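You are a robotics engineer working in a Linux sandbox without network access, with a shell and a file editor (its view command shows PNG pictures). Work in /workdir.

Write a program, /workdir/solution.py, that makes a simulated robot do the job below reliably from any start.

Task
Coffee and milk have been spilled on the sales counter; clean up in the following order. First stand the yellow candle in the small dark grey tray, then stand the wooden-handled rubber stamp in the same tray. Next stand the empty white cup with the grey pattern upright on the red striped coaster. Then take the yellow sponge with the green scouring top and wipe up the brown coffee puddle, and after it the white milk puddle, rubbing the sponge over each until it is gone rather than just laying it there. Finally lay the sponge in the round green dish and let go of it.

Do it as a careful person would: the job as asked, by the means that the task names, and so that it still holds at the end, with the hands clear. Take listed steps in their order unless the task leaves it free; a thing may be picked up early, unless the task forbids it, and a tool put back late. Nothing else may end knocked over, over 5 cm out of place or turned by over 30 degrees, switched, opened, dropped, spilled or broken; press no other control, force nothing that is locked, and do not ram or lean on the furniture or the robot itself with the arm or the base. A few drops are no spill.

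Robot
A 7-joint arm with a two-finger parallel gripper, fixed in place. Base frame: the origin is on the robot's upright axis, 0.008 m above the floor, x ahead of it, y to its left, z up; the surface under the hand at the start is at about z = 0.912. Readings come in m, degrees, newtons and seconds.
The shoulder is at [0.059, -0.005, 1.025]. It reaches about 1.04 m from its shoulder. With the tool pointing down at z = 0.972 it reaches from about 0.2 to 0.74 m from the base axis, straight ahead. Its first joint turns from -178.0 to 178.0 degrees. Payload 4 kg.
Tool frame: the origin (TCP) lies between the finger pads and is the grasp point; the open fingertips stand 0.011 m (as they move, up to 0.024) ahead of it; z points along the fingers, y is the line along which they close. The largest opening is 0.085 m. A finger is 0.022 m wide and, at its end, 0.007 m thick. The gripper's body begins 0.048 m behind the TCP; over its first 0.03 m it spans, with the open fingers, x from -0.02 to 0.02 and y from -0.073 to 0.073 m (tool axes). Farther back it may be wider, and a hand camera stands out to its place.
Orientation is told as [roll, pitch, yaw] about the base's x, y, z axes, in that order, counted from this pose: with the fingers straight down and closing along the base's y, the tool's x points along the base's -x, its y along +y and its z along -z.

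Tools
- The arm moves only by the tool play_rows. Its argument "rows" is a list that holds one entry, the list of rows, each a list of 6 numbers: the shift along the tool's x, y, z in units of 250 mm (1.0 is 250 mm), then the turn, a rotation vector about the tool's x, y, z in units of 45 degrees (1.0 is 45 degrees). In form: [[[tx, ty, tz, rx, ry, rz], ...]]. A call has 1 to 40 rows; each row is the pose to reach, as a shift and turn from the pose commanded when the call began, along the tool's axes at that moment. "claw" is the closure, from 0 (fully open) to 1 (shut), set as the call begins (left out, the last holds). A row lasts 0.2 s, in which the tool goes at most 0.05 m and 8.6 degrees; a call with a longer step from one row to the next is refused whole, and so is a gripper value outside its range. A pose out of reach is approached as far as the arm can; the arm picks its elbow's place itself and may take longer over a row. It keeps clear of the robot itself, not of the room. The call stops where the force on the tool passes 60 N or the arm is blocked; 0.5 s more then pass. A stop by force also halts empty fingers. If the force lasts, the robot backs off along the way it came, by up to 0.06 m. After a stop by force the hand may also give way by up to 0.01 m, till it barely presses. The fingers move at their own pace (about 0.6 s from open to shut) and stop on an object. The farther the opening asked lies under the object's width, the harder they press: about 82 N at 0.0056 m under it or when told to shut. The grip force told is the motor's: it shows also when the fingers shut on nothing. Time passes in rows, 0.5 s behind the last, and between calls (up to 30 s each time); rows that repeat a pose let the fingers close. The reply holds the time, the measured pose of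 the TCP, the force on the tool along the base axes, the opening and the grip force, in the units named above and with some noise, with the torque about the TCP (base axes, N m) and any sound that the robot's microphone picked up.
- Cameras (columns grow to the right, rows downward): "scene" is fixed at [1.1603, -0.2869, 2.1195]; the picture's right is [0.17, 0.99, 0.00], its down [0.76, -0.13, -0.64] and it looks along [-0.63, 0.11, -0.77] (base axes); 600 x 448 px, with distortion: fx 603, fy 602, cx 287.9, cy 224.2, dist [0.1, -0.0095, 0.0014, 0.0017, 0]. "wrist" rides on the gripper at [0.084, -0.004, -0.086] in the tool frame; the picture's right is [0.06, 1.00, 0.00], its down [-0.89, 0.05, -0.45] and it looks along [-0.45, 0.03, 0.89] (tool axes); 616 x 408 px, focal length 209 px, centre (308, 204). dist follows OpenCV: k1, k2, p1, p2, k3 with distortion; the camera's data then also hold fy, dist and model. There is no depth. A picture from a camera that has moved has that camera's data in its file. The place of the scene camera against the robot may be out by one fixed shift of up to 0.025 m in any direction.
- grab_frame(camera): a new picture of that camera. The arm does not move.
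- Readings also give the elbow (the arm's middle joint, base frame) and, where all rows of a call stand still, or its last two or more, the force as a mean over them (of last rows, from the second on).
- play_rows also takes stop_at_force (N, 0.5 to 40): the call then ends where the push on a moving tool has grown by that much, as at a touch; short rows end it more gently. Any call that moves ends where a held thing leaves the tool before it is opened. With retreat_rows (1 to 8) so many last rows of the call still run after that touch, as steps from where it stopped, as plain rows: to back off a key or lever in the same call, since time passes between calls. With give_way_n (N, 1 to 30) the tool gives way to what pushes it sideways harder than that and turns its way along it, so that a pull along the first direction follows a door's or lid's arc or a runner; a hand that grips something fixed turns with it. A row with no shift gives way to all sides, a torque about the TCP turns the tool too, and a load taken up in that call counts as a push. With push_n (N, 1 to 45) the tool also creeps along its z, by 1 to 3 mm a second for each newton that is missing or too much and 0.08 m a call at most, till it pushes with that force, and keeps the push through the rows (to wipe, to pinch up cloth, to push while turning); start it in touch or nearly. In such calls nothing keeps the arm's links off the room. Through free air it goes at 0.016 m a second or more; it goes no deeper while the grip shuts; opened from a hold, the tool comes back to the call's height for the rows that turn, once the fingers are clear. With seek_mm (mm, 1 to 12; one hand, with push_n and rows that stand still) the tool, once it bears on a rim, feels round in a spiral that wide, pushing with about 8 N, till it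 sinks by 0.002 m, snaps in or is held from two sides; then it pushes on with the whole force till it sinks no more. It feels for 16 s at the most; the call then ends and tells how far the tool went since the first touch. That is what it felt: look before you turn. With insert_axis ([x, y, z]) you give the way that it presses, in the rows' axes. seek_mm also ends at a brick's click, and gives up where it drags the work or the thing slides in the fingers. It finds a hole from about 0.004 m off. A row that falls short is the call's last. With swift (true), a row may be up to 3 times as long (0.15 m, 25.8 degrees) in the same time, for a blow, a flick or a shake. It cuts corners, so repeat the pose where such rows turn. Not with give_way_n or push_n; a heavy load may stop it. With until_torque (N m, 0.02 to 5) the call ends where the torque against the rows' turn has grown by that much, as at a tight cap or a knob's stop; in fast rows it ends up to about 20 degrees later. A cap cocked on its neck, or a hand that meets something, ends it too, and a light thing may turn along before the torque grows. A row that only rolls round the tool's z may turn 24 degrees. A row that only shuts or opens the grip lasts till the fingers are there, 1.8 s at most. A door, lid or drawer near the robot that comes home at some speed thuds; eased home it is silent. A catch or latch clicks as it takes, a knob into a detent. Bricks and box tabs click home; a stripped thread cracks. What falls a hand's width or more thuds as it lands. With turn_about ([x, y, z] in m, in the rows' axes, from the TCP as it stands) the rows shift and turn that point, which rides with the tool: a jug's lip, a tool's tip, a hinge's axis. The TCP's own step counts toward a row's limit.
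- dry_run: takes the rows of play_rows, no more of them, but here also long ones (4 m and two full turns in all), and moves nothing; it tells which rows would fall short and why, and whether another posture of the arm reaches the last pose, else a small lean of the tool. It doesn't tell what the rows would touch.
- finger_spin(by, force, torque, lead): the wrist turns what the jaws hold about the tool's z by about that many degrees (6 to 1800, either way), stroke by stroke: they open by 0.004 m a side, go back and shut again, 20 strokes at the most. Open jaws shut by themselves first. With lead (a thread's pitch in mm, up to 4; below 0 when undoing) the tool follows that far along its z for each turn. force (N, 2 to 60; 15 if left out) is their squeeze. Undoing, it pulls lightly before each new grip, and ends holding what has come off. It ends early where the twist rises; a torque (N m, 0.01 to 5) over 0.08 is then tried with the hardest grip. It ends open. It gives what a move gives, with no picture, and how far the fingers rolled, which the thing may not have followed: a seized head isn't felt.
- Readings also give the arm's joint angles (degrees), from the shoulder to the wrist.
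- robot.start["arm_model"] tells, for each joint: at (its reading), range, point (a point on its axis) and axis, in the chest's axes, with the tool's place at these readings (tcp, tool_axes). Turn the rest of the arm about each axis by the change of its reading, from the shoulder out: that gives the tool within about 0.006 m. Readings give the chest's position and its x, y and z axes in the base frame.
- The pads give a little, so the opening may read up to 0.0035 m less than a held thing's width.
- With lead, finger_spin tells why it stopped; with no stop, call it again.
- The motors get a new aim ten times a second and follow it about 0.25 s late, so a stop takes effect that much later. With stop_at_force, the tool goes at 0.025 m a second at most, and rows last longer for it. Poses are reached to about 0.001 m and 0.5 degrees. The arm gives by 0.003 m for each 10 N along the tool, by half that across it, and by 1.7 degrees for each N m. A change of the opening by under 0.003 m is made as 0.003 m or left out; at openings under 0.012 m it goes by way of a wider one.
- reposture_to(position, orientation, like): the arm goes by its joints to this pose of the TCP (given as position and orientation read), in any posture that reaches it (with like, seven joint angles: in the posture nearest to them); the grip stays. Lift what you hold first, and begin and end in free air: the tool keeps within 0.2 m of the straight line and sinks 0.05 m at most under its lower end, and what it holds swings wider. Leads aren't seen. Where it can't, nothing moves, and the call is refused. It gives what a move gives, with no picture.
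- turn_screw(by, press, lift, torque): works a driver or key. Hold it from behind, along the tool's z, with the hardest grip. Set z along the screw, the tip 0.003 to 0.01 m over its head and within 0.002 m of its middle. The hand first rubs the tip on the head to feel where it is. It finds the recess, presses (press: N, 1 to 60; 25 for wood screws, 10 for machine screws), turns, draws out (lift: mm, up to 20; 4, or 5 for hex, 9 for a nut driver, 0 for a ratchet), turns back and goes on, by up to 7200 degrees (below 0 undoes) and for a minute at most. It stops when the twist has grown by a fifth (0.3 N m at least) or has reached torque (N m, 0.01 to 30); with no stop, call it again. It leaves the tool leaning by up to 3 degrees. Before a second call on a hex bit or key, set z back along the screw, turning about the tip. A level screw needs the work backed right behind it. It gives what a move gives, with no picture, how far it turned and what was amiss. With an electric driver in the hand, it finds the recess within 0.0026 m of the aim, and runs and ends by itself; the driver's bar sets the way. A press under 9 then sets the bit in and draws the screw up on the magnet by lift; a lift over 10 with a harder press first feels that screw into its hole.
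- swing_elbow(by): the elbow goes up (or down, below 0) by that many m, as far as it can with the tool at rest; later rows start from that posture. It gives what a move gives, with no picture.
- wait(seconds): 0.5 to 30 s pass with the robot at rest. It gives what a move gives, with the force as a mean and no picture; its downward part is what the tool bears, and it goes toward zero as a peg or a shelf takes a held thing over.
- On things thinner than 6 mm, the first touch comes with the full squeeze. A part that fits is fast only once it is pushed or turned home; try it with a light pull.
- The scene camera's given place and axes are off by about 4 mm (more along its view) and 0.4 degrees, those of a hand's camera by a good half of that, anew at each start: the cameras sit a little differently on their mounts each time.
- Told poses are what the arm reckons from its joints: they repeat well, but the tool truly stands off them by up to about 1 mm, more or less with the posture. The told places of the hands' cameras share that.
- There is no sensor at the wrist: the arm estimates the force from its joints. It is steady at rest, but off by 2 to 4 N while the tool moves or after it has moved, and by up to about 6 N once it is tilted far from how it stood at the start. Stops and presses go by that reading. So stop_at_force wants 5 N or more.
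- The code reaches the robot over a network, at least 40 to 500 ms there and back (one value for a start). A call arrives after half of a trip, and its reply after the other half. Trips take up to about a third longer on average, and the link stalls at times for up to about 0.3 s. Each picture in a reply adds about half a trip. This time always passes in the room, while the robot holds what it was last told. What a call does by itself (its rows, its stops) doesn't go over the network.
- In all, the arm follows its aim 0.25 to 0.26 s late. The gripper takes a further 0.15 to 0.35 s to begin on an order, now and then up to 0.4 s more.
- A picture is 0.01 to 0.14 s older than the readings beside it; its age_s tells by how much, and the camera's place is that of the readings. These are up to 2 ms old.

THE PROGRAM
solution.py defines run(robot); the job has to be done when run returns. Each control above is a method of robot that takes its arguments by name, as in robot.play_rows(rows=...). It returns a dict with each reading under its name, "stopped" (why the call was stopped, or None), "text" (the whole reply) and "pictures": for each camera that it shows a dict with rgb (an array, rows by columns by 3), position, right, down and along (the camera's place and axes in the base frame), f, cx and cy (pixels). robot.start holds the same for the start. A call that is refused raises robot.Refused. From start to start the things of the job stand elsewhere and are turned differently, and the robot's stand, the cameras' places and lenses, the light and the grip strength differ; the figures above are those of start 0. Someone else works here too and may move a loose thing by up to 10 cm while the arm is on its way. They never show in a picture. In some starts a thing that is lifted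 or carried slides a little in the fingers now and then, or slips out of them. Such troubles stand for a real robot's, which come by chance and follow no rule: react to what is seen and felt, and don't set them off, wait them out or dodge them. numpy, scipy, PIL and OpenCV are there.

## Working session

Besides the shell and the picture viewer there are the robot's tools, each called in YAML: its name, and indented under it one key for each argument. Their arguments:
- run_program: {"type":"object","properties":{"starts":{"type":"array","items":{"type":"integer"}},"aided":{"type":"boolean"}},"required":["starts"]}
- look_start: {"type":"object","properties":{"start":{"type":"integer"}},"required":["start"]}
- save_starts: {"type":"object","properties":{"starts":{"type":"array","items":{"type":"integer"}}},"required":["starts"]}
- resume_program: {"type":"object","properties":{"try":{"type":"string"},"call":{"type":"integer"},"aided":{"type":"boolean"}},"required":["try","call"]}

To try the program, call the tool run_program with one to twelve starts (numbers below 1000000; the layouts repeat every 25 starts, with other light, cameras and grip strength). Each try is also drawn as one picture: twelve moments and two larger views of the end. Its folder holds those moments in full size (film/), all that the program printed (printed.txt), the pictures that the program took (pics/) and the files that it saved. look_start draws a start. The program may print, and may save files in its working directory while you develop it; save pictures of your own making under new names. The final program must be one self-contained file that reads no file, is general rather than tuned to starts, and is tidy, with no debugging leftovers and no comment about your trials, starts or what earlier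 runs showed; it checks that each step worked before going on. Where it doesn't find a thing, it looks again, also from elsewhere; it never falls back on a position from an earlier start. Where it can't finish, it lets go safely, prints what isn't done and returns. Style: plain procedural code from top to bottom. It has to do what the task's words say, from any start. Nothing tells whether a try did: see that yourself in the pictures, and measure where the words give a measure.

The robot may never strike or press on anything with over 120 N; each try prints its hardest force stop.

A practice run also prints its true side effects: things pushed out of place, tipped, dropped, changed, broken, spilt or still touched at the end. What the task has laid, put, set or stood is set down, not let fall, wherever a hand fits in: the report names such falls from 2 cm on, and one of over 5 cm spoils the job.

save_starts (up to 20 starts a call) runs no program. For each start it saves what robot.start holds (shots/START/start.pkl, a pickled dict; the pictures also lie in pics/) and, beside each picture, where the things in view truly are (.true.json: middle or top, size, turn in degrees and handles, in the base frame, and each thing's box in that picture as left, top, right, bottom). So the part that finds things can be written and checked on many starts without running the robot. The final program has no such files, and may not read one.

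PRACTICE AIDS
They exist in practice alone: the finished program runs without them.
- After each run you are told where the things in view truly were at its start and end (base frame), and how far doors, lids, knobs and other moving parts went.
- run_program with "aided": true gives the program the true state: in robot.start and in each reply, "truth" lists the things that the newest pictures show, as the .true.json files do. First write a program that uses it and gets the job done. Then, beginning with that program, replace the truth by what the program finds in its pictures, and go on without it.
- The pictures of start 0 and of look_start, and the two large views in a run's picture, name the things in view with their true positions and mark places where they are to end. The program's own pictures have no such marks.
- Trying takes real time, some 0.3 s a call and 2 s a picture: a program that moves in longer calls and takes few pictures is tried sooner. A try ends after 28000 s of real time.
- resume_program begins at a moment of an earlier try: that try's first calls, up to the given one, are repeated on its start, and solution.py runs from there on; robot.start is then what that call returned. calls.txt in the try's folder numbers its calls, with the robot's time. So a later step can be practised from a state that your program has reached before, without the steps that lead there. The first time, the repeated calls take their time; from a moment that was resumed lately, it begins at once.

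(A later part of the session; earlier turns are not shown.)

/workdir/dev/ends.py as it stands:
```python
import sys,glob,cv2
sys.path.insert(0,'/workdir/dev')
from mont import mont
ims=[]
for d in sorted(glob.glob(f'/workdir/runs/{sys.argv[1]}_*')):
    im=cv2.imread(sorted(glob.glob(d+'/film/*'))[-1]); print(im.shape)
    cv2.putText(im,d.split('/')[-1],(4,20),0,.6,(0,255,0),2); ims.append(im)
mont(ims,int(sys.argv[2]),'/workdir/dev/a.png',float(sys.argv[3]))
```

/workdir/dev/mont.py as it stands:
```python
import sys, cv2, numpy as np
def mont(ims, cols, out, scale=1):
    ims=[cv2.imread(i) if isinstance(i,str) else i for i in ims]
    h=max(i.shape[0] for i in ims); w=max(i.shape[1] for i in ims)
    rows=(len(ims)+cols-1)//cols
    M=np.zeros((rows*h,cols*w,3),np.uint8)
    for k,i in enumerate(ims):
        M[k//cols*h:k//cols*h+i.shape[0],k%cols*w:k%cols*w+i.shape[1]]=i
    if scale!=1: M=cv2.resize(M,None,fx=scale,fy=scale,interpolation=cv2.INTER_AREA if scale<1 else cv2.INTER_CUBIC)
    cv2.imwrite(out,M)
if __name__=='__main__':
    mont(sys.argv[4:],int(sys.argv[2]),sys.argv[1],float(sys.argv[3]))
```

```bash
cd /workdir; sed -n 790,1160p dev/main.py
```

```text
        nodes.append(onward[nodes[-1]])
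    way = np.array([start, *poses[nodes[1:-1]], goal])
    return np.array(through([start, *(way[:-2] + way[1:-1] + way[2:]) / 3, goal], 0.09))


def plan_release(job, name, places, lean, heights):
    """The cheapest (cost, pose) at which to stand a thing on one of the places, with the hand leaning so."""
    points = hand_points(GRASPS[name][1])
    poses = [(rank, hand_pose(job, name, xy, bearing(xy) + turn, lean))
             for rank, xy in enumerate(places) for turn in TURNS]
    return cheapest((2 * rank + pose_cost(job, heights, points, pose), pose) for rank, pose in poses)


def plan_grasp(job, name, holder):
    """The grasp that leaves the most room and reach, both here and where the thing is to go."""
    thing, points = job["things"][name], hand_points(GRASPS[name][1])
    at_holder = obstacles(job, name, holder)
    heights = at_holder if depth_in(job, name, holder) > -0.02 else obstacles(job, name)
    headings, leans, rolls = bearing(thing["xy"]) + np.arange(-150, 151, 10), (0, 10, 20, 30, 40), (0,)
    if name == "sponge":
        headings, leans, rolls = thing["yaw"] + np.arange(-360, 361, 180), (0, 10, 20, 30), range(-10, 11, 5)
    choices = []
    for lean in leans:
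        later = plan_release(job, name, spots(job, name, holder), lean, at_holder)[0]
        later += (lean / (10 if name == "sponge" else 40)) ** 2
        poses = [hand_pose(job, name, thing["xy"], heading, lean, roll) for heading in headings for roll in rolls]
        choices += [(later + pose_cost(job, heights, points, pose), pose) for pose in poses]
    return dict(zip(("cost", "pose"), cheapest(choices)))


def lying_grasps(job, name, xy, yaw, heights):
    """Each (cost, pose, lean at which it would be upright) for taking a thing that lies at xy, its top towards yaw."""
    points = hand_points(GRASPS[name][1])
    height = OUTLINES["lying " + name][0][0]
    middle = np.array([*xy + LYING_GRASPS[name] * unit(yaw), foot_height(job, name, xy) + height])
    grasps = []
    for about, lean in itertools.product((0, 180), range(-30, 61, 10)):
        pose = np.array([*middle, bearing(xy) + wrap(yaw + about - bearing(xy)), lean, 0])
        pose[:3] -= max(0.004, (0.029 - height) / np.cos(np.radians(min(lean, 30)))) * tool_axes(pose)[:, 2]
        grasps.append((pose_cost(job, heights, points, pose) + (lean / 40) ** 2, pose, lean + 90 - about))
    return grasps


def plan_righting(job, name):
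    """A grasp of a lying thing and the pose at which to let go again: upright, or else lying more handily."""
    thing, heights = job["things"][name], obstacles(job, name)
    places = sorted(roomy_places(job, heights)[:4], key=lambda xy: np.linalg.norm(xy - thing["xy"]))
    upright = {lean: plan_release(job, name, places, lean, heights) for lean in (-40, -30, 60, 70)}
    grasps = lying_grasps(job, name, thing["xy"], thing["yaw"], heights)
    choices = [(cost + upright[lean][0], pose, raised(upright[lean][1], -0.004))
               for cost, pose, lean in grasps if lean in upright]
    for (rank, xy), yaw in itertools.product(enumerate(places), range(0, 360, 20)):
        there = lying_grasps(job, name, xy, yaw, heights)
        later = 8 + 2 * rank + 2 * min(cost + upright[lean][0] for cost, _, lean in there if lean in upright)
        choices += [(later + first[0] + second[0], first[1], second[1]) for first, second in zip(grasps, there)]
    return dict(zip(("cost", "pose", "then"), cheapest(choices)))


# Picking up and setting down

def slide_sponge(job):
    """Hook the shut fingers behind the sponge and draw it to where there is more room to take it."""
    sponge, heights = job["things"]["sponge"], obstacles(job, "sponge")
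    body = np.vstack([hand_points(GRASPS["sponge"][1]), SPONGE_SOLE]) @ tool_axes([0, 0, 0, sponge["yaw"], 0, 0]).T
    body = body[body[:, 2] < 0.06] + [*sponge["xy"], job["counter"] + 0.026]
    shifts = [(way, np.append(0.035 * unit(way + off), 0))
              for way in sponge["yaw"] + np.array([-90, 90]) for off in (0, -20, 20)]
    _, way, shift = cheapest((crowding(job, heights, body + shift), way, shift) for way, shift in shifts)
    tips = np.array([*sponge["xy"] - 0.039 * unit(way), job["counter"] + 0.017])
    poses = [np.array([*tips, bearing(tips) + wrap(way + side * 90 - bearing(tips)), 0, side * 35]) for side in (-1, 1)]
    pose = min(poses, key=lambda pose: abs(pose[3] - bearing(pose)))
    pose[:3] -= TIPS * tool_axes(pose)[:, 2]
    set_opening(job, 0)
    travel(job, raised(pose, 0.07))
    play(job, steps_to(here(job), pose, 0.02), stop_at_force=10)
    play(job, steps_to(here(job), here(job) + [*shift, 0, 0, 0], 0.02), stop_at_force=15)
    move(job, raised(here(job), 0.07), speed=0.06)
    set_opening(job, GRASPS["sponge"][1])


def look_about(job, name, holder):
    """See again where the holder stands, and the other things near it or near the thing that is to go there."""
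    ends = np.array([job["things"][name]["xy"], locate(job, holder)["xy"]])
    for other, thing in list(job["things"].items()):
        if other not in (name, holder) and np.linalg.norm(ends - thing["xy"], axis=1).min() < 0.2:
            with contextlib.suppress(Trouble):
                locate(job, other)


def approach(job, name, holder):
    """Bring the open hand over a thing, and make sure from close by that it is still there."""
    before = np.inf
    for attempt in range(7):
        thing = locate(job, name)
        job["grasp"] = grasp = plan_grasp(job, name, holder) if thing["shape"] == name else plan_righting(job, name)
        if grasp["cost"] >= 1000:
            raise Trouble(f"the {name} or the {holder} is out of reach")
        if name == "sponge" and grasp["cost"] > 7 and attempt < 3:
            slide_sponge(job)
            continue
        set_opening(job, GRASPS[name][1])
        travel(job, raised(grasp["pose"], 0.07))
        if "then" in grasp:
            return
        close = refine(job, [snap(job)], name, thing)
        if close["score"] > 0.2 and np.linalg.norm(close["xy"] - thing["xy"]) < 0.008:
            grasp["pose"][:2] += 0.7 * (close["xy"] - thing["xy"])
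            return
        if np.linalg.norm(thing["xy"] - before) < 0.005:
            return
        before = thing["xy"]
    raise Trouble(f"the {name} does not stay where it was seen")


def pick_up(job, name, holder):
    _, opening, _, asked = GRASPS[name]
    approach(job, name, holder)
    pose = job["grasp"]["pose"]
    job["failed"].append(pose)
    if play(job, steps_to(here(job), pose, 0.02), stop_at_force=9):
        move(job, raised(here(job), 0.05))
        raise Trouble(f"the hand met something on its way down to the {name}")
    set_opening(job, asked)
    if not holds(job, name):
        set_opening(job, opening)
        move(job, raised(here(job), 0.06))
        raise Trouble(f"the fingers missed the {name}")
    job["failed"].pop()
    job["grasp"].update(corners=(corners(job, name) - pose[:3]) @ tool_axes([*pose[:5], 0]), sag=0, clearance=CLEARANCE)
    job["held"] = name


def carry(job, goal):
    """Bring the held thing over the goal pose, never higher than it has to be, and take a picture there.

    Before it passes over anything, see whether it has slid down in the fingers, and lift it by as much.
    """
    grasp, way = job["grasp"], plan_way(job, here(job), goal)
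    need = clear_heights(job, way, 0.005)
    least = np.linspace(0, goal[2] + CLEARANCE, len(way))
    way[:, 2] = np.clip(cv2.dilate(need, np.ones((5, 1))).ravel(), least, job["counter"] + 0.24)
    stops = [0, *np.flatnonzero(np.diff(need) > 0.005), len(way) - 1]
    for first, last in zip(stops, stops[1:]):
        move(job, *[within_reach(raised(pose, grasp["sag"])) for pose in way[first:last + 1]], speed=0.09)
        view = snap(job)
        if "then" not in grasp:
            grasp["sag"] = sag(job, view)
    return view


def let_go(job):
    name, job["held"] = job["held"], None
    job["things"][name]["xy"] = here(job)[:2]
    set_opening(job, GRASPS[name][1])
    move(job, raised(here(job), 0.065), speed=0.06)


def lower_and_let_go(job, pose):
    near = raised(pose, 0.03 + job["grasp"]["sag"])
    if here(job)[2] > near[2] + 0.01:
        move(job, near, speed=0.06)
    if not touch_down(job, here(job)[2] - pose[2] + 0.022):
        raise Trouble(f"nothing bore the {job['held']}")
    let_go(job)


def set_down(job, name, holder):
    """Carry the held thing over its holder, see that the holder is still there, and set the thing down."""
    for _ in range(3):
        heights, before = obstacles(job, name, holder), job["things"][holder]["xy"]
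        cost, pose = plan_release(job, name, spots(job, name, holder), job["grasp"]["pose"][4], heights)
        if cost >= 1000:
            raise Trouble(f"the {holder} is out of reach with this grasp")
        if misfit(job, carry(job, pose), holder) > 0.0002:
            job["grasp"]["clearance"] = WARY_CLEARANCE
            if np.linalg.norm(locate(job, holder)["xy"] - before) > (0.02 if holder == "dish" else 0.01):
                continue
            carry(job, pose)
        lower_and_let_go(job, pose)
        return
    raise Trouble(f"the {holder} does not stay where it was seen")


def is_in(job, name, holder):
    """Look whether the thing stands well inside the holder."""
    upright = locate(job, name)["shape"] == name
    locate(job, holder)
    return upright and depth_in(job, name, holder) > (0.06 if holder == "dish" else 0.037)


def pick_up_upright(job, name, holder):
    """Take hold of a thing; if it has fallen over, stand it up on the counter first."""
    for _ in range(4):
        pick_up(job, name, holder)
        if "then" not in job["grasp"]:
            return
        carry(job, job["grasp"]["then"])
        lower_and_let_go(job, job["grasp"]["then"])
    raise Trouble(f"the {name} would not stand up")


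def put(job, name, holder):
    """Bring a thing into its holder."""
    if job["held"] != name:
        look_about(job, name, holder)
        pick_up_upright(job, name, holder)
    set_down(job, name, holder)
    if not is_in(job, name, holder):
        raise Trouble(f"the {name} does not stand well inside the {holder}")


def confirm(job, name, holder):
    """See that a thing is still in its holder, and put it back if not."""
    if not is_in(job, name, holder):
        put(job, name, holder)


# Wiping

def plan_strokes(job, name, points):
    """Pairs of poses between which to rub, so that the sponge passes over the points and the hand meets nothing."""
    heights, middle = obstacles(job, "sponge", name), points.mean(0)
    body = np.vstack([hand_points(GRASPS["sponge"][3]), SPONGE_SOLE])
    places = np.insert(grid(middle, 0.08, MAP_CELL).reshape(-1, 2), 2, job["counter"] + 0.026, axis=1)
    aims = np.vstack([points + 0.008 * unit(angle) for angle in range(0, 360, 90)])
    lean, choices = job["grasp"]["pose"][4], []
    for heading in bearing(middle) + TURNS:
        costs = crowding(job, heights, places[:, None] + body @ tool_axes([0, 0, 0, heading, lean, 0]).T)
        free, axes = places[costs < 8], np.array([unit(heading), unit(heading + 90)]).T
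        if len(free):
            gaps = np.linalg.norm((aims[:, None] - free[:, :2]) @ axes / (0.042, 0.024), axis=-1)
            cost = gaps.min(1).max() + gaps.min(1).mean() + abs(heading - here(job)[3]) / 2000
            choices.append((cost, heading, axes, free[gaps.argmin(1)]))
    if not choices:
        raise Trouble(f"there is no room to wipe up the {name}")
    _, heading, axes, stops = min(choices, key=lambda choice: choice[0])
    along, across = (stops[:, :2] @ axes).T
    strokes = []
    for line in np.linspace(along.min() + 0.006, along.max() - 0.006, 2 + int(np.ptp(along) / 0.025)):
        ends = [(np.maximum(np.abs(along - line), 0.006) * 10 + side * across).argmin() for side in (-1, 1)]
        strokes.append([np.array([*stops[end], heading, lean, 0]) for end in ends])
    return strokes


def rub(job, strokes):
    """Press the sponge on the counter and rub to and fro along each stroke, from the first to the last and back."""
    first = raised(strokes[0][0], 0.006)
    carry(job, first)
    move(job, raised(first, 0.016), speed=0.06)
    if not touch_down(job, 0.034):
        raise Trouble("the sponge did not meet the counter")
    for ends in strokes + strokes[::-1]:
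        move(job, *[raised(end, here(job)[2] - end[2]) for end in ends + ends[:1]], speed=0.06, push_n=8)
    move(job, raised(here(job), 0.04), speed=0.06)


def locate_puddle(job, name):
    """Outline a puddle from close by; if it isn't known or isn't there, search the whole counter for it."""
    for again in (False, True):
        if again:
            job["puddles"][name] = find_puddle(job, sweep(job), name)
        if job["puddles"][name].any():
            found = find_puddle(job, look_round(job, MAP[job["puddles"][name] > 0].mean(0)), name)
            if found.any() or again:
                job["puddles"][name] |= found
                return
    raise Trouble(f"the {name} puddle was not found")


def wipe(job, name):
    """Rub a puddle away with the sponge, looking after each round for what is left."""
    if job["held"] != "sponge":
        look_about(job, "sponge", "dish")
        pick_up(job, "sponge", "dish")
    points = MAP[job["puddles"][name] > 0]
    middle = points.mean(0)
    for _ in range(3):
        rub(job, plan_strokes(job, name, points))
        views = [look_past_load(job, middle)]
        if len(residue(job, views, name)):
            views.append(look_past_load(job, middle))
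        points = residue(job, views, name)
        if len(points) < 5:
            break
    if len(points) > 40:
        raise Trouble(f"some {name} is left")
    del job["puddles"][name]


# The job

def free_hand(job):
    """Set down what is held, where it was taken from if the arm gets there; then open the fingers and rise."""
    if job["held"]:
        job["grasp"]["clearance"] = WARY_CLEARANCE
        with contextlib.suppress(Trouble):
            carry(job, job["grasp"]["pose"])
    if job["held"]:
        touch_down(job, here(job)[2] - job["counter"])
        let_go(job)
    set_opening(job, max(job["reading"]["grip_width"], 0.034))
    pose = here(job)
    move(job, within_reach(raised(pose, max(job["counter"] + 0.15 - pose[2], 0))), speed=0.08)


def persist(job, step, *what):
    """Attempt a step several times. Returns whether it worked."""
    for _ in range(5):
        try:
            step(job, *what)
            return True
        except (Trouble, job["robot"].Refused) as trouble:
            print(f"Trouble: {trouble}.")
        try:
            free_hand(job)
        except (Trouble, job["robot"].Refused) as trouble:
            print(f"Trouble while freeing the hand: {trouble}.")
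    return False


def feel_counter(job):
    """Measure the counter's height by touching it with the fingertips where there is most room."""
    heights, points = obstacles(job), hand_points(0.03)
    xy = roomy_places(job, heights)[0]
    poses = [np.array([*xy, job["counter"] + TIPS, bearing(xy) + turn, 0, 0]) for turn in TURNS]
    pose = min(poses, key=lambda pose: pose_cost(job, heights, points, pose))
    set_opening(job, 0.03)
    travel(job, raised(pose, 0.1))
    touched = not play(job, steps_to(here(job), raised(pose, 0.01), 0.025), stop_at_force=9) and touch_down(job, 0.024)
    height = here(job)[2] - TIPS
    move(job, raised(pose, 0.1))
    if not touched:
        raise Trouble("the counter was not felt where it was seen")
    job["counter"] = height


def prepare(job):
    """Begin with a blank map, rise, and look the counter over."""
    job.update(things={}, puddles={}, top=np.ones(MAP.shape[:2], bool), fixtures=np.zeros(MAP.shape[:2], np.float32))
    start = here(job)
    move(job, within_reach(raised(start, max(1.2 - start[2], 0))), claw=0.0)
    straighten(job, around(bearing(start), 0.4, 1.25, 25))
    survey(job, sweep(job))
    feel_counter(job)


def withdraw(job):
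    travel(job, around(bearing(here(job)), 0.35, job["counter"] + 0.26, 10))


def run(robot):
    job = {"robot": robot, "reading": robot.start, "held": None, "failed": [], "counter": 0.93, "gains": 1,
           "wood": (26, 0.66, 0.8)}
    steps = [("look the counter over", prepare),
             ("stand the candle in the tray", put, "candle", "tray"),
             ("stand the stamp in the tray", put, "stamp", "tray"),
             ("stand the cup on the coaster", put, "cup", "coaster"),
             ("find the coffee", locate_puddle, "coffee"),
             ("find the milk", locate_puddle, "milk"),
             ("wipe up the coffee", wipe, "coffee"),
             ("wipe up the milk", wipe, "milk"),
             ("lay the sponge in the dish", put, "sponge", "dish"),
             ("check the cup again", confirm, "cup", "coaster"),
             ("check the candle again", confirm, "candle", "tray"),
             ("check the stamp again", confirm, "stamp", "tray")]
    while steps and persist(job, *steps[0][1:]):
        print(f"Done: {steps.pop(0)[0]}.")
    persist(job, withdraw)
    for step in steps:
        print(f"Not done: {step[0]}.")
```

```bash
cd /workdir; for s in 35 73 62; do echo "== $s"; ls runs/027_start$s; cut -c1-170 runs/027_start$s/trace.txt | head -150 | grep -v -i "play_rows\|grab" | head -90; done
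```

```text
== 35
calls.txt
film
film.png
pics
printed.txt
rec.pkl
solution.py
trace.txt
1 play {claw=0.000} t1.4 [0.444,0.075,1.2] [0,0,0] F[-0.4,-1.2,0.4] w0.0851 g0.0  
2 repo {} t9.5 [0.453,0.078,1.25] [0,25,-169] F[-2.7,-1.6,-2.4] w0.0851 g0.1  
3 play {} t13.1 [0.177,0.436,1.25] [0,27,-105] F[-0.7,-0.8,-0.2] w0.0851 g0.0  
5 play {} t15.2 [0.225,0.286,1.22] [0,10,-120] F[0.1,-1.2,-0.3] w0.0851 g0.0  
7 play {} t17.1 [0.379,0.318,1.25] [0,27,-135] F[-1.1,-2.2,-0.9] w0.0851 g0.0  
9 play {} t19.0 [0.344,0.165,1.22] [0,10,-150] F[-1.4,-0.4,0.2] w0.0851 g0.0  
11 play {} t21.1 [0.496,0.116,1.25] [0,27,-165] F[-0.4,-1.3,0.9] w0.0851 g0.1  
13 play {} t23.0 [0.39,0.001,1.22] [0,10,180] F[-0.5,-0.6,0.4] w0.0851 g0.0  
15 play {} t25.1 [0.495,-0.117,1.25] [0,27,165] F[-0.7,-0.3,-0.1] w0.0851 g0.1  
17 play {} t27.0 [0.345,-0.164,1.22] [0,10,150] F[-1.0,0.0,0.6] w0.0851 g0.0  
19 play {} t29.1 [0.378,-0.318,1.25] [0,27,135] F[0.5,0.5,-2.2] w0.0851 g0.0  
21 play {} t31.0 [0.225,-0.285,1.22] [0,10,120] F[-1.1,-1.1,-0.7] w0.0851 g0.1  
23 play {} t33.1 [0.176,-0.436,1.25] [0,27,105] F[0.5,-1.7,-1.7] w0.0851 g0.1  
   counter_height  -> 0.910
   find keypad -> {shape=keypad xy=[0.635, -0.003] yaw=88.500 scale=1.000 score=0.523}
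   find tray -> {shape=tray xy=[0.45, -0.444] yaw=76.500 scale=0.960 score=0.505}
   find coaster -> {shape=coaster xy=[0.406, 0.528] yaw=84.500 scale=1.000 score=0.568}
   find dish -> {shape=dish xy=[0.402, 0.362] yaw=0.000 scale=1.000 score=0.577}
   find candle -> {shape=candle xy=[0.317, -0.391] yaw=0.000 scale=1.000 score=0.481}
   find stamp -> {shape=stamp xy=[0.544, -0.23] yaw=147.000 scale=1.000 score=0.285}
   find cup -> {shape=cup xy=[0.529, 0.241] yaw=0.000 scale=1.000 score=0.508}
   find sponge -> {shape=sponge xy=[0.372, 0.146] yaw=84.500 scale=1.000 score=0.561}
   find_puddle coffee -> arr(361, 361)
   find_puddle milk -> arr(361, 361)
25 play {claw=0.647} t65.0 [0.177,-0.435,1.25] [0,27,105] F[0.5,-1.6,-1.5] w0.0307 g0.0  
26 play {} t68.0 [0.37,-0.26,1.032] [0,0,140] F[-1.1,-0.2,1.3] w0.0307 g0.0  
27 play {stop_at_force=9} t72.2 [0.37,-0.261,0.944] [0,0,140] F[-1.2,-0.8,-0.1] w0.0307 g0.0  
28 play {stop_at_force=6} t73.7 [0.37,-0.261,0.94] [0,0,140] F[-1.0,-0.1,1.2] w0.0307 g0.1 stopped in row 5: the force on the tool changed by as much as was aske 
29 play {stop_at_force=6} t75.0 [0.37,-0.261,0.94] [0,0,140] F[-1.0,-1.1,1.0] w0.0307 g0.1 stopped in row 3: the force on the tool changed by as much as was aske 
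30 play {} t76.3 [0.37,-0.259,1.034] [0,0,140] F[-0.8,-0.1,-0.3] w0.0307 g0.1  
PRINT Done: look the counter over.
31 play {} t78.3 [0.368,-0.351,1.134] [0,27,131] F[0.1,-0.8,-1.3] w0.0307 g0.1  
   find tray -> {shape=tray xy=[0.448, -0.444] yaw=76.500 scale=0.930 score=0.600}
33 play {} t82.0 [0.259,-0.303,1.144] [0,23,123] F[-0.1,1.0,-1.0] w0.0307 g0.1  
   find candle -> {shape=candle xy=[0.316, -0.391] yaw=0.000 scale=1.000 score=0.527}
   plan_grasp candle tray -> {cost=0.250 pose=[0.316, -0.391, 0.984, -56.777, 20.0, 0.0]}
35 play {claw=0.035} t84.2 [0.259,-0.303,1.144] [0,23,123] F[0.2,1.2,-0.9] w0.0821 g0.2  
36 play {} t86.2 [0.316,-0.391,1.054] [0,20,123] F[-0.6,-0.5,-0.2] w0.0821 g0.1  
   refine candle -> {shape=candle xy=[0.319, -0.396] yaw=0.000 scale=1.000 score=0.462}
38 play {stop_at_force=9} t90.5 [0.318,-0.395,0.985] [0,20,123] F[-0.6,0.0,-0.8] w0.0821 g0.0  
39 play {claw=0.482} t92.3 [0.318,-0.395,0.985] [0,20,123] F[0.8,0.1,0.1] w0.0544 g72.7  
   plan_release candle -> (0.000,[0.437, -0.488, 0.99, -52.262, 20.0, 0.0])
40 play {} t94.5 [0.365,-0.417,1.024] [0,20,128] F[0.0,-0.6,-2.4] w0.0544 g72.2  
   sag  -> 0.008
42 play {} t97.0 [0.437,-0.487,1.032] [0,20,128] F[-1.3,-0.3,-3.0] w0.0544 g72.2  
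   sag  -> 0.008
   misfit tray -> 0.000
44 play {stop_at_force=6} t103.8 [0.438,-0.487,0.99] [0,20,128] F[-0.7,-2.5,-0.1] w0.0544 g72.7 stopped in row 30: the force on the tool changed by as much as was ask 
45 play {stop_at_force=6} t105.3 [0.438,-0.487,0.99] [0,20,128] F[-0.2,-3.2,0.9] w0.0544 g72.1 stopped in row 5: the force on the tool changed by as much as was aske 
46 play {claw=0.035} t107.1 [0.438,-0.487,0.99] [0,20,128] F[-0.2,-3.2,0.7] w0.0825 g0.0  
47 play {} t108.9 [0.437,-0.488,1.055] [0,20,128] F[-1.4,-0.1,0.8] w0.0825 g0.1  
48 play {} t110.7 [0.359,-0.387,1.133] [0,28,128] F[-0.5,-0.9,-1.1] w0.0825 g0.0  
   find candle -> {shape=candle xy=[0.434, -0.485] yaw=0.000 scale=1.000 score=0.579}
50 play {} t112.1 [0.367,-0.35,1.136] [0,27,131] F[-0.8,-1.5,-1.3] w0.0825 g0.1  
   find tray -> {shape=tray xy=[0.448, -0.444] yaw=76.500 scale=0.930 score=0.511}
PRINT Done: stand the candle in the tray.
52 play {} t116.0 [0.367,-0.351,1.136] [0,27,131] F[-1.5,-1.2,-1.9] w0.0825 g0.0  
   find tray -> {shape=tray xy=[0.448, -0.444] yaw=76.500 scale=0.930 score=0.509}
54 play {} t120.0 [0.357,-0.385,1.133] [0,28,128] F[-2.1,0.2,-2.0] w0.0825 g0.1  
   find candle -> {shape=candle xy=[0.434, -0.485] yaw=0.000 scale=1.000 score=0.576}
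56 play {} t122.3 [0.438,-0.18,1.138] [0,25,154] F[-0.1,-1.9,0.7] w0.0825 g0.1  
   find stamp -> {shape=stamp xy=[0.541, -0.23] yaw=144.000 scale=1.000 score=0.397}
   plan_grasp stamp tray -> {cost=0.756 pose=[0.541, -0.23, 0.98, -85.544, 10.0, 0.0]}
58 play {claw=0.341} t131.7 [0.438,-0.18,1.138] [0,25,154] F[-0.1,-1.9,0.7] w0.0559 g0.1  
59 play {} t134.5 [0.541,-0.231,1.051] [0,10,95] F[-0.1,-0.2,-0.2] w0.0562 g0.0  
   refine stamp -> {shape=stamp xy=[0.539, -0.233] yaw=139.500 scale=1.000 score=0.350}
61 play {stop_at_force=9} t139.5 [0.54,-0.231,0.979] [0,10,94] F[-0.3,-0.6,1.3] w0.0559 g0.0  
62 play {claw=0.788} t141.7 [0.54,-0.231,0.98] [0,10,94] F[-0.1,-0.7,1.2] w0.0311 g77.3  
   plan_release stamp -> (0.315,[0.457, -0.405, 0.986, -75.555, 10.0, 0.0])
63 play {} t144.8 [0.482,-0.318,1.02] [0,10,98] F[-0.2,-0.6,0.3] w0.0311 g77.8  
   sag  -> 0.012
65 play {} t147.3 [0.458,-0.406,1.033] [0,10,104] F[0.8,-0.9,-0.5] w0.0311 g77.5  
   sag  -> 0.001
   misfit tray -> 0.000
67 play {} t148.4 [0.458,-0.405,1.017] [0,10,104] F[-2.2,-0.5,0.5] w0.0311 g77.3  
68 play {stop_at_force=6} t153.9 [0.458,-0.405,0.985] [0,10,104] F[-1.0,0.5,0.6] w0.0311 g77.4 stopped in row 25: the force on the tool changed by as much as was ask 
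69 play {stop_at_force=6} t155.3 [0.457,-0.405,0.984] [0,10,104] F[-1.5,-0.2,1.4] w0.0311 g77.7 stopped in row 4: the force on the tool changed by as much as was aske 
70 play {claw=0.341} t157.1 [0.457,-0.405,0.985] [0,10,104] F[0.0,-0.5,-0.2] w0.0562 g0.1  
71 play {} t158.8 [0.457,-0.405,1.05] [0,10,104] F[-0.8,0.3,0.2] w0.0562 g0.0  
72 play {} t160.8 [0.374,-0.318,1.136] [1,26,135] F[-0.3,-0.1,-0.8] w0.0562 g0.1  
   find stamp -> {shape=stamp xy=[0.457, -0.405] yaw=156.000 scale=1.000 score=0.495}
74 play {} t166.5 [0.366,-0.352,1.135] [0,27,131] F[-1.3,-0.1,-1.2] w0.0562 g0.0  
   find tray -> {shape=tray xy=[0.448, -0.444] yaw=76.500 scale=0.930 score=0.444}
PRINT Done: stand the stamp in the tray.
76 play {} t174.0 [0.332,0.42,1.131] [0,29,-123] F[-0.3,-1.5,-0.5] w0.0562 g0.1  
   find coaster -> {shape=coaster xy=[0.406, 0.528] yaw=84.500 scale=1.000 score=0.600}
78 play {} t176.8 [0.326,0.281,1.143] [0,24,-134] F[-2.1,1.4,0.4] w0.0562 g0.1  
   find dish -> {shape=dish xy=[0.402, 0.362] yaw=0.000 scale=1.000 score=0.572}
80 play {} t179.0 [0.31,0.117,1.158] [0,14,-155] F[-2.0,-0.3,-0.8] w0.0562 g0.1  
   find sponge -> {shape=sponge xy=[0.372, 0.146] yaw=84.500 scale=1.000 score=0.600}
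== 73
calls.txt
film
film.png
pics
printed.txt
rec.pkl
solution.py
trace.txt
1 play {claw=0.000} t1.0 [0.428,0.068,1.2] [0,0,0] F[-1.3,1.1,-0.9] w0.0853 g0.0  
2 repo {} t9.0 [0.453,0.073,1.25] [0,25,-170] F[-0.1,0.1,-1.0] w0.0853 g0.0  
3 play {} t12.6 [0.177,0.434,1.249] [0,27,-105] F[1.4,-0.2,0.4] w0.0853 g0.0  
5 play {} t14.7 [0.225,0.285,1.22] [0,10,-120] F[0.3,1.9,-0.8] w0.0853 g0.1  
7 play {} t16.7 [0.379,0.319,1.251] [0,27,-135] F[-0.3,-0.2,-1.3] w0.0853 g0.1  
9 play {} t18.8 [0.344,0.165,1.219] [0,10,-150] F[0.5,-0.5,-0.5] w0.0853 g0.0  
11 play {} t21.0 [0.496,0.116,1.25] [0,27,-165] F[-0.3,-0.1,-0.2] w0.0853 g0.1  
13 play {} t23.0 [0.389,0.0,1.22] [0,10,-180] F[0.0,1.3,0.3] w0.0853 g0.1  
15 play {} t25.1 [0.495,-0.117,1.25] [0,27,165] F[-0.7,-0.9,0.5] w0.0853 g0.1  
17 play {} t27.1 [0.346,-0.164,1.22] [0,10,150] F[0.3,0.0,-0.8] w0.0853 g0.1  
19 play {} t29.2 [0.38,-0.318,1.25] [0,27,135] F[0.4,1.3,0.4] w0.0853 g0.1  
21 play {} t31.4 [0.225,-0.286,1.22] [0,10,120] F[1.6,0.3,0.0] w0.0853 g0.0  
23 play {} t33.4 [0.176,-0.435,1.251] [0,27,105] F[1.2,1.4,-1.4] w0.0853 g0.0  
24 repo {} t36.1 [0.176,-0.434,1.251] [0,27,105] F[1.2,0.9,-1.0] w0.0853 g0.0  
   counter_height  -> 0.924
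   find keypad -> {shape=keypad xy=[0.689, 0.009] yaw=87.000 scale=1.000 score=0.595}
   find tray -> {shape=tray xy=[0.596, -0.236] yaw=0.000 scale=0.960 score=0.466}
   find coaster -> {shape=coaster xy=[0.466, 0.534] yaw=83.000 scale=1.000 score=0.564}
   find dish -> {shape=dish xy=[0.432, 0.35] yaw=0.000 scale=1.000 score=0.514}
   find candle -> {shape=candle xy=[0.42, -0.276] yaw=0.000 scale=1.000 score=0.533}
   find stamp -> {shape=stamp xy=[0.368, -0.109] yaw=85.500 scale=1.000 score=0.337}
   find cup -> {shape=cup xy=[0.621, 0.249] yaw=0.000 scale=1.000 score=0.546}
   find sponge -> {shape=sponge xy=[0.414, 0.174] yaw=87.000 scale=1.000 score=0.572}
   find_puddle coffee -> arr(361, 361)
   find_puddle milk -> arr(361, 361)
26 play {claw=0.647} t68.2 [0.176,-0.434,1.251] [0,27,105] F[1.5,0.5,-0.4] w0.0309 g0.0  
27 play {} t71.4 [0.465,-0.421,1.046] [0,0,119] F[-1.0,0.5,0.4] w0.0309 g0.1  
28 play {stop_at_force=9} t75.6 [0.465,-0.42,0.957] [0,0,119] F[1.6,0.5,0.5] w0.0309 g0.1  
29 play {stop_at_force=6} t78.7 [0.464,-0.42,0.945] [0,0,119] F[1.6,0.6,0.1] w0.0309 g0.2 stopped in row 13: the force on the tool changed by as much as was ask 
30 play {stop_at_force=6} t80.2 [0.464,-0.42,0.945] [0,0,119] F[1.8,0.9,-0.3] w0.0309 g0.1 stopped in row 4: the force on the tool changed by as much as was aske 
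31 play {} t81.6 [0.465,-0.421,1.046] [0,0,119] F[-0.4,0.7,-1.6] w0.0309 g0.1  
PRINT Done: look the counter over.
32 play {} t85.0 [0.484,-0.188,1.143] [0,27,156] F[0.4,1.5,-0.5] w0.0309 g0.0  
   find tray -> {shape=tray xy=[0.596, -0.24] yaw=0.000 scale=0.960 score=0.600}
34 play {} t92.3 [0.309,-0.087,1.164] [0,12,161] F[0.5,0.4,0.3] w0.0309 g0.0  
   find stamp -> {shape=stamp xy=[0.37, -0.109] yaw=87.000 scale=1.000 score=0.428}
36 play {} t101.2 [0.337,-0.213,1.15] [0,22,143] F[0.3,0.9,0.6] w0.0309 g0.0  
   find candle -> {shape=candle xy=[0.42, -0.278] yaw=0.000 scale=1.000 score=0.583}
   plan_grasp candle tray -> {cost=0.682 pose=[0.42, -0.278, 0.99, -37.626, 20.0, 0.0]}
38 play {claw=0.035} t103.7 [0.337,-0.213,1.15] [0,22,142] F[0.5,1.1,1.0] w0.0819 g0.1  
39 play {} t105.7 [0.42,-0.278,1.06] [0,20,142] F[-2.1,-0.8,-1.2] w0.0819 g0.0  
   refine candle -> {shape=candle xy=[0.42, -0.279] yaw=0.000 scale=1.000 score=0.358}
41 play {stop_at_force=9} t110.0 [0.42,-0.278,0.99] [0,20,142] F[-1.7,0.3,-0.4] w0.0819 g0.1  
42 play {claw=0.482} t112.0 [0.42,-0.278,0.99] [0,20,143] F[-2.0,-0.3,0.2] w0.0556 g62.2  
   plan_release candle -> (0.432,[0.644, -0.24, 0.996, -67.341, 20.0, 0.0])
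43 play {} t114.6 [0.457,-0.247,1.03] [0,20,116] F[-0.8,1.3,-2.4] w0.0556 g60.9  
   sag  -> 0.002
45 play {} t118.9 [0.644,-0.24,1.033] [0,20,113] F[0.0,0.9,-2.3] w0.0556 g61.7  
   sag  -> 0.002
   misfit tray -> 0.000
47 play {stop_at_force=6} t125.3 [0.644,-0.24,0.995] [0,20,113] F[0.5,1.1,-0.4] w0.0556 g61.2 stopped in row 28: the force on the tool changed by as much as was ask 
48 play {stop_at_force=6} t127.0 [0.644,-0.24,0.995] [0,20,113] F[0.4,0.8,-0.4] w0.0556 g61.8 stopped in row 5: the force on the tool changed by as much as was aske 
49 play {claw=0.035} t128.7 [0.644,-0.24,0.995] [0,20,113] F[0.1,1.0,-1.0] w0.0827 g0.0  
50 play {} t130.5 [0.644,-0.239,1.06] [0,20,113] F[-0.3,1.5,-2.1] w0.0827 g0.0  
51 play {} t132.9 [0.524,-0.19,1.137] [0,29,158] F[0.7,1.6,0.9] w0.0827 g0.2  
   find candle -> {shape=candle xy=[0.642, -0.238] yaw=0.000 scale=1.000 score=0.600}
53 play {} t134.6 [0.483,-0.19,1.142] [0,27,156] F[0.4,-0.4,-1.8] w0.0827 g0.1  
   find tray -> {shape=tray xy=[0.596, -0.238] yaw=0.000 scale=0.960 score=0.483}
PRINT Done: stand the candle in the tray.
55 play {} t141.3 [0.484,-0.188,1.141] [0,27,156] F[0.1,-0.8,-2.3] w0.0827 g0.0  
   find tray -> {shape=tray xy=[0.596, -0.238] yaw=0.000 scale=0.960 score=0.482}
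57 play {} t147.2 [0.523,-0.189,1.138] [0,29,158] F[1.2,0.4,-1.7] w0.0827 g0.0  
   find candle -> {shape=candle xy=[0.642, -0.238] yaw=0.000 scale=1.000 score=0.599}
59 play {} t149.7 [0.311,-0.088,1.165] [0,12,160] F[0.6,0.6,-2.2] w0.0827 g0.0  
   find stamp -> {shape=stamp xy=[0.37, -0.109] yaw=87.000 scale=1.000 score=0.431}
   plan_grasp stamp tray -> {cost=0.293 pose=[0.37, -0.109, 0.986, -19.331, 0.0, 0.0]}
61 play {claw=0.341} t158.8 [0.311,-0.088,1.165] [0,12,160] F[0.6,0.6,-2.0] w0.0567 g0.1  
62 play {} t160.4 [0.369,-0.109,1.056] [0,0,160] F[-0.2,1.5,-1.2] w0.0567 g0.0  
   refine stamp -> {shape=stamp xy=[0.366, -0.109] yaw=91.500 scale=1.000 score=0.420}
64 play {stop_at_force=9} t165.5 [0.368,-0.109,0.987] [0,0,161] F[-1.1,0.2,-1.0] w0.0567 g0.1  
65 play {claw=0.788} t167.4 [0.369,-0.108,0.987] [0,0,161] F[-0.9,0.3,-0.1] w0.0313 g61.7  
   plan_release stamp -> (0.293,[0.553, -0.238, 0.992, -10.769, 0.0, 0.0])
66 play {} t170.3 [0.461,-0.161,1.026] [0,0,169] F[-1.1,1.0,-1.2] w0.0313 g61.1  
   sag  -> 0.000
68 play {} t173.3 [0.553,-0.238,1.026] [0,0,169] F[-0.4,1.7,-1.3] w0.0313 g60.7  
   sag  -> 0.000
   misfit tray -> 0.000
70 play {stop_at_force=6} t179.2 [0.553,-0.238,0.991] [0,0,169] F[-0.9,1.0,0.3] w0.0313 g61.8 stopped in row 26: the force on the tool changed by as much as was ask 
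71 play {stop_at_force=6} t180.7 [0.553,-0.238,0.991] [0,0,169] F[-0.9,0.5,-0.4] w0.0313 g60.8 stopped in row 5: the force on the tool changed by as much as was aske 
72 play {claw=0.341} t182.5 [0.553,-0.238,0.991] [0,0,169] F[-0.8,0.4,-0.8] w0.0567 g0.1  
73 play {} t184.3 [0.552,-0.238,1.056] [0,0,169] F[0.9,-0.3,-1.5] w0.0567 g0.0  
74 play {} t186.2 [0.447,-0.186,1.144] [0,26,155] F[-2.1,-0.2,0.1] w0.0567 g0.1  
   find stamp -> {shape=stamp xy=[0.553, -0.238] yaw=93.000 scale=1.000 score=0.498}
76 play {} t190.9 [0.484,-0.188,1.141] [0,27,156] F[-1.3,0.0,-1.8] w0.0567 g0.1  
   find tray -> {shape=tray xy=[0.596, -0.238] yaw=0.000 scale=0.960 score=0.473}
PRINT Done: stand the stamp in the tray.
78 play {} t198.1 [0.382,0.427,1.133] [0,30,-127] F[0.0,0.8,-1.2] w0.0567 g0.1  
   find coaster -> {shape=coaster xy=[0.466, 0.534] yaw=83.000 scale=1.000 score=0.585}
80 play {} t200.9 [0.35,0.273,1.146] [0,24,-137] F[-0.1,0.2,-1.2] w0.0567 g0.2  
   find dish -> {shape=dish xy=[0.44, 0.348] yaw=0.000 scale=1.000 score=0.570}
== 62
calls.txt
film
film.png
pics
printed.txt
rec.pkl
solution.py
trace.txt
1 play {claw=0.000} t1.3 [0.283,0.322,1.2] [0,0,0] F[0.3,-1.3,-0.4] w0.0853 g0.1  
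2 repo {} t8.6 [0.288,0.328,1.25] [0,25,-125] F[0.5,-1.6,0.2] w0.0853 g0.1  
3 play {} t10.6 [0.175,0.435,1.25] [0,27,-105] F[0.7,-1.4,0.0] w0.0853 g0.0  
5 play {} t13.5 [0.226,0.286,1.22] [0,10,-120] F[0.0,-1.7,-1.0] w0.0853 g0.0  
7 play {} t16.2 [0.379,0.319,1.249] [0,26,-135] F[-0.5,-0.9,-0.9] w0.0853 g0.0  
9 play {} t18.9 [0.345,0.165,1.22] [0,11,-150] F[0.9,-0.5,0.3] w0.0853 g0.1  
11 play {} t21.8 [0.496,0.117,1.249] [0,27,-165] F[0.4,-1.4,-0.7] w0.0853 g0.0  
13 play {} t24.7 [0.39,0.001,1.22] [0,10,-180] F[0.5,-0.8,-1.2] w0.0853 g0.1  
15 play {} t27.6 [0.495,-0.117,1.25] [0,27,165] F[1.5,-1.0,1.1] w0.0853 g0.1  
17 play {} t30.3 [0.345,-0.164,1.22] [0,10,150] F[0.4,-1.0,0.9] w0.0853 g0.1  
19 play {} t33.1 [0.378,-0.319,1.25] [0,27,135] F[0.6,-1.1,-0.7] w0.0853 g0.1  
20 repo {} t36.5 [0.378,-0.319,1.25] [0,27,135] F[0.3,-0.5,0.0] w0.0853 g0.1  
22 play {} t39.3 [0.225,-0.285,1.22] [0,10,120] F[0.1,-1.2,-0.8] w0.0853 g0.1  
23 repo {} t43.3 [0.225,-0.286,1.22] [0,10,120] F[-0.2,-0.7,-0.9] w0.0853 g0.1  
25 play {} t46.0 [0.175,-0.434,1.25] [0,27,105] F[0.4,-0.5,0.0] w0.0853 g0.1  
   counter_height  -> 0.923
   find keypad -> {shape=keypad xy=[0.647, 0.054] yaw=88.500 scale=1.000 score=0.566}
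   find tray -> {shape=tray xy=[0.366, -0.396] yaw=6.000 scale=1.070 score=0.540}
   find coaster -> {shape=coaster xy=[0.376, 0.594] yaw=13.000 scale=1.000 score=0.535}
   find dish -> {shape=dish xy=[0.418, 0.41] yaw=0.000 scale=1.000 score=0.371}
   find candle -> {shape=candle xy=[0.43, -0.266] yaw=0.000 scale=1.000 score=0.352}
   find stamp -> {shape=stamp xy=[0.655, -0.194] yaw=34.500 scale=1.000 score=0.409}
   find cup -> {shape=cup xy=[0.546, 0.3] yaw=0.000 scale=1.000 score=0.481}
   find sponge -> {shape=sponge xy=[0.362, 0.25] yaw=80.000 scale=1.000 score=0.534}
   find_puddle coffee -> arr(361, 361)
   find_puddle milk -> arr(361, 361)
27 play {claw=0.647} t78.8 [0.176,-0.434,1.25] [0,27,105] F[0.5,-0.3,0.1] w0.0295 g0.2  
28 play {} t82.7 [0.525,-0.201,1.045] [0,0,81] F[0.3,-0.6,0.0] w0.0295 g0.0  
29 play {stop_at_force=9} t87.1 [0.525,-0.2,0.956] [0,0,82] F[-0.2,-1.5,0.7] w0.0295 g0.3  
30 play {stop_at_force=6} t90.7 [0.525,-0.2,0.942] [0,0,82] F[-0.1,0.1,0.3] w0.0295 g0.1 stopped in row 13: the force on the tool changed by as much as was ask 
31 play {stop_at_force=6} t92.4 [0.525,-0.2,0.942] [0,0,82] F[0.3,0.2,0.3] w0.0295 g0.3 stopped in row 4: the force on the tool changed by as much as was aske 
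32 play {} t94.2 [0.524,-0.2,1.046] [0,0,82] F[-1.0,-1.0,-0.7] w0.0295 g0.2  
PRINT Done: look the counter over.
33 play {} t97.5 [0.298,-0.308,1.144] [0,24,128] F[0.3,-2.2,0.0] w0.0295 g0.0  
   find tray -> {shape=tray xy=[0.366, -0.398] yaw=7.500 scale=1.070 score=0.591}
35 play {} t102.5 [0.346,-0.206,1.147] [0,22,144] F[-0.1,-1.2,-0.5] w0.0295 g0.1  
   find candle -> {shape=candle xy=[0.43, -0.268] yaw=0.000 scale=1.000 score=0.182}
37 play {} t105.2 [0.387,-0.149,1.148] [0,22,144] F[0.8,-0.3,0.0] w0.0295 g0.0  
   find candle -> {shape=candle xy=[0.43, -0.266] yaw=0.000 scale=1.000 score=0.375}
   plan_grasp candle tray -> {cost=0.000 pose=[0.43, -0.266, 0.986, -35.739, 0.0, 0.0]}
39 play {claw=0.035} t108.8 [0.387,-0.149,1.148] [0,22,144] F[0.7,-0.4,0.1] w0.082 g0.5  
40 play {} t111.0 [0.431,-0.267,1.057] [0,0,144] F[0.9,0.1,-0.5] w0.082 g0.0  
   refine candle -> {shape=candle xy=[0.431, -0.266] yaw=0.000 scale=1.000 score=0.476}
42 play {stop_at_force=9} t116.0 [0.431,-0.266,0.986] [0,0,144] F[-0.4,-1.3,-0.1] w0.082 g0.1  
43 play {claw=0.482} t118.3 [0.431,-0.266,0.987] [0,0,144] F[2.1,-1.6,0.7] w0.0547 g92.0  
   plan_release candle -> (0.000,[0.308, -0.406, 0.992, -58.614, 0.0, 0.0])
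44 play {} t121.3 [0.37,-0.298,1.027] [0,0,122] F[0.9,-1.7,-2.2] w0.0547 g92.3  
   sag  -> 0.000
46 play {} t125.5 [0.306,-0.406,1.026] [0,0,121] F[-0.3,-0.6,-1.1] w0.0547 g92.6  
   sag  -> 0.018
   misfit tray -> 0.000
48 play {} t131.1 [0.389,-0.277,1.04] [0,0,158] F[0.2,-0.8,-1.7] w0.0547 g92.3  
   sag  -> 0.000
   find tray -> {shape=tray xy=[0.37, -0.396] yaw=6.000 scale=1.070 score=0.543}
50 play {} t140.0 [0.365,-0.292,1.042] [0,0,133] F[1.3,-1.3,-1.1] w0.0547 g92.1  
   sag  -> 0.000
52 play {} t144.6 [0.307,-0.406,1.041] [0,0,121] F[0.1,0.3,-1.4] w0.0547 g92.0  
   sag  -> 0.000
54 play {} t146.5 [0.308,-0.405,1.022] [0,0,121] F[-0.3,-0.7,-1.0] w0.0547 g92.6  
55 play {stop_at_force=6} t151.9 [0.308,-0.406,0.992] [0,0,121] F[0.3,-1.4,-1.5] w0.0547 g92.0 stopped in row 23: the force on the tool changed by as much as was ask 
56 play {stop_at_force=6} t153.7 [0.308,-0.406,0.992] [0,0,121] F[0.4,-0.6,-1.7] w0.0547 g92.2 stopped in row 4: the force on the tool changed by as much as was aske 
57 play {claw=0.035} t155.8 [0.308,-0.405,0.993] [0,0,121] F[0.8,-0.6,0.0] w0.0827 g0.1  
58 play {} t157.8 [0.307,-0.405,1.058] [0,0,121] F[-0.8,0.5,1.0] w0.0827 g0.1  
59 play {} t160.4 [0.252,-0.316,1.145] [0,23,122] F[-0.1,-1.0,-0.5] w0.0827 g0.1  
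   find candle -> {shape=candle xy=[0.307, -0.406] yaw=0.000 scale=1.000 score=0.600}
61 play {} t162.8 [0.301,-0.308,1.144] [0,24,128] F[0.5,-2.5,0.3] w0.0827 g0.1  
   find tray -> {shape=tray xy=[0.37, -0.398] yaw=7.500 scale=1.040 score=0.498}
PRINT Done: stand the candle in the tray.
63 play {} t167.7 [0.302,-0.31,1.143] [0,24,128] F[0.2,-1.6,1.3] w0.0827 g0.0  
   find tray -> {shape=tray xy=[0.368, -0.398] yaw=7.500 scale=1.040 score=0.435}
65 play {} t172.1 [0.25,-0.314,1.146] [0,23,121] F[0.6,-1.7,-0.2] w0.0827 g0.1  
   find candle -> {shape=candle xy=[0.307, -0.406] yaw=0.000 scale=1.000 score=0.600}
67 play {} t175.8 [0.534,-0.155,1.135] [0,29,162] F[0.5,-0.9,-0.5] w0.0827 g0.2  
   find stamp -> {shape=stamp xy=[0.656, -0.194] yaw=34.500 scale=1.000 score=0.465}
   plan_grasp stamp tray -> {cost=1.167 pose=[0.656, -0.194, 0.982, -78.001, 20.0, 0.0]}
69 play {claw=0.341} t182.5 [0.534,-0.155,1.136] [0,29,162] F[0.5,-0.4,-0.3] w0.0568 g0.2  
70 play {} t185.5 [0.656,-0.194,1.053] [0,20,102] F[-0.4,-0.4,2.1] w0.0568 g0.0  
   refine stamp -> {shape=stamp xy=[0.655, -0.189] yaw=40.500 scale=1.000 score=0.074}
72 play {} t189.6 [0.534,-0.153,1.133] [0,28,162] F[0.6,-1.6,-0.6] w0.0568 g0.0  
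   find stamp -> {shape=stamp xy=[0.656, -0.194] yaw=31.500 scale=1.000 score=0.463}
   plan_grasp stamp tray -> {cost=1.167 pose=[0.656, -0.194, 0.982, -78.001, 20.0, 0.0]}
74 play {claw=0.341} t195.5 [0.534,-0.153,1.133] [0,28,162] F[0.5,-1.6,-0.6] w0.0568 g0.1  
75 play {} t198.4 [0.657,-0.194,1.054] [0,20,102] F[-1.4,-1.2,0.6] w0.0568 g0.0  
   refine stamp -> {shape=stamp xy=[0.658, -0.194] yaw=36.000 scale=1.000 score=0.146}
77 play {stop_at_force=9} t204.2 [0.656,-0.194,0.981] [0,20,102] F[-1.0,-0.9,1.4] w0.0568 g0.0  
78 play {claw=0.788} t206.4 [0.656,-0.194,0.982] [0,20,102] F[-0.9,-0.9,2.2] w0.0304 g94.5  
   plan_release stamp -> (0.250,[0.419, -0.391, 0.988, -122.503, 20.0, 0.0])
79 play {} t211.7 [0.474,-0.292,1.022] [0,20,72] F[-0.7,-0.2,0.1] w0.0304 g94.9  
   sag  -> 0.006
81 play {} t215.4 [0.419,-0.393,1.028] [0,20,58] F[-0.7,-0.3,0.5] w0.0312 g90.4  
```

```bash
cd /workdir; python3 dev/ends.py 027 4 0.75; cat dev/shim.py
```

```text
(400, 640, 3)
(400, 640, 3)
(400, 640, 3)
(400, 640, 3)
(400, 640, 3)
(400, 640, 3)
(400, 640, 3)
(400, 640, 3)
(400, 640, 3)
(400, 640, 3)


# ---- development shim (not part of the final program)
import pickle as _pk, traceback as _tb
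_TR = []
def _f(x):
    if isinstance(x, dict):
        return 'job' if 'robot' in x else 'view' if 'tone' in x else '{' + ' '.join(f'{k}={_f(v)}' for k, v in x.items()) + '}'
    if isinstance(x, np.ndarray): return str(np.round(x.astype(float), 3).tolist()) if x.size <= 8 else f'arr{x.shape}'
    if isinstance(x, (list, tuple)): return '(' + ','.join(map(_f, x)) + ')' if len(x) <= 4 else f'list{len(x)}'
    if isinstance(x, (float, np.floating)): return f'{x:.3f}'
    return str(x)
def _trace(name):
    fn = globals()[name]
    def g(*a, **k):
        _trace.depth += 1
        try: r = fn(*a, **k)
        finally: _trace.depth -= 1
        if _trace.depth == 0: _TR.append(f"   {name} {' '.join(x for x in a if isinstance(x, str))} -> {_f(r)}")
        return r
    globals()[name] = g
_trace.depth = 0
for _n in 'find refine plan_grasp plan_release counter_height find_puddle plan_strokes residue plan_righting wick_shows misfit sag'.split():
    if _n in globals(): _trace(_n)
class _Rec:
    def __init__(s, robot): s.r = robot; s.start = robot.start; s.Refused = robot.Refused; s.log = [('start', {}, robot.start)]
    def __getattr__(s, n):
        def call(**k):
            try: r = getattr(s.r, n)(**k)
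            except s.Refused as e:
                s.log.append((n, k, str(e))); _TR.append(f'{len(s.log)-1} {n} REFUSED {e}'); raise
            s.log.append((n, k, r))
            o = {a: b for a, b in k.items() if a not in ('rows', 'position', 'orientation', 'like')}
            _TR.append(f"{len(s.log)-1} {n[:4]} {_f(o)}" + ('' if 'position' not in r else f" t{r['time_s']} {_f(np.array(r['position']))} {[round(x) for x in r['orientation']]} F{r['contact_force']} w{r['grip_width']} g{r['grip_force']} {(r['stopped'] or '')[:70]} {[v for a, v in r.items() if 'sound' in a or 'hear' in a] or ''}").replace(', ', ','))
            return r
        return call
_run = run
_print = print
def print(*a):
    _TR.append('PRINT ' + ' '.join(map(str, a))); _print(*a)
def run(robot):
    rec = _Rec(robot)
    try: _run(rec)
    finally:
        _pk.dump(rec.log, open('rec.pkl', 'wb')); open('trace.txt', 'w').write('\n'.join(_TR) + '\n')
```

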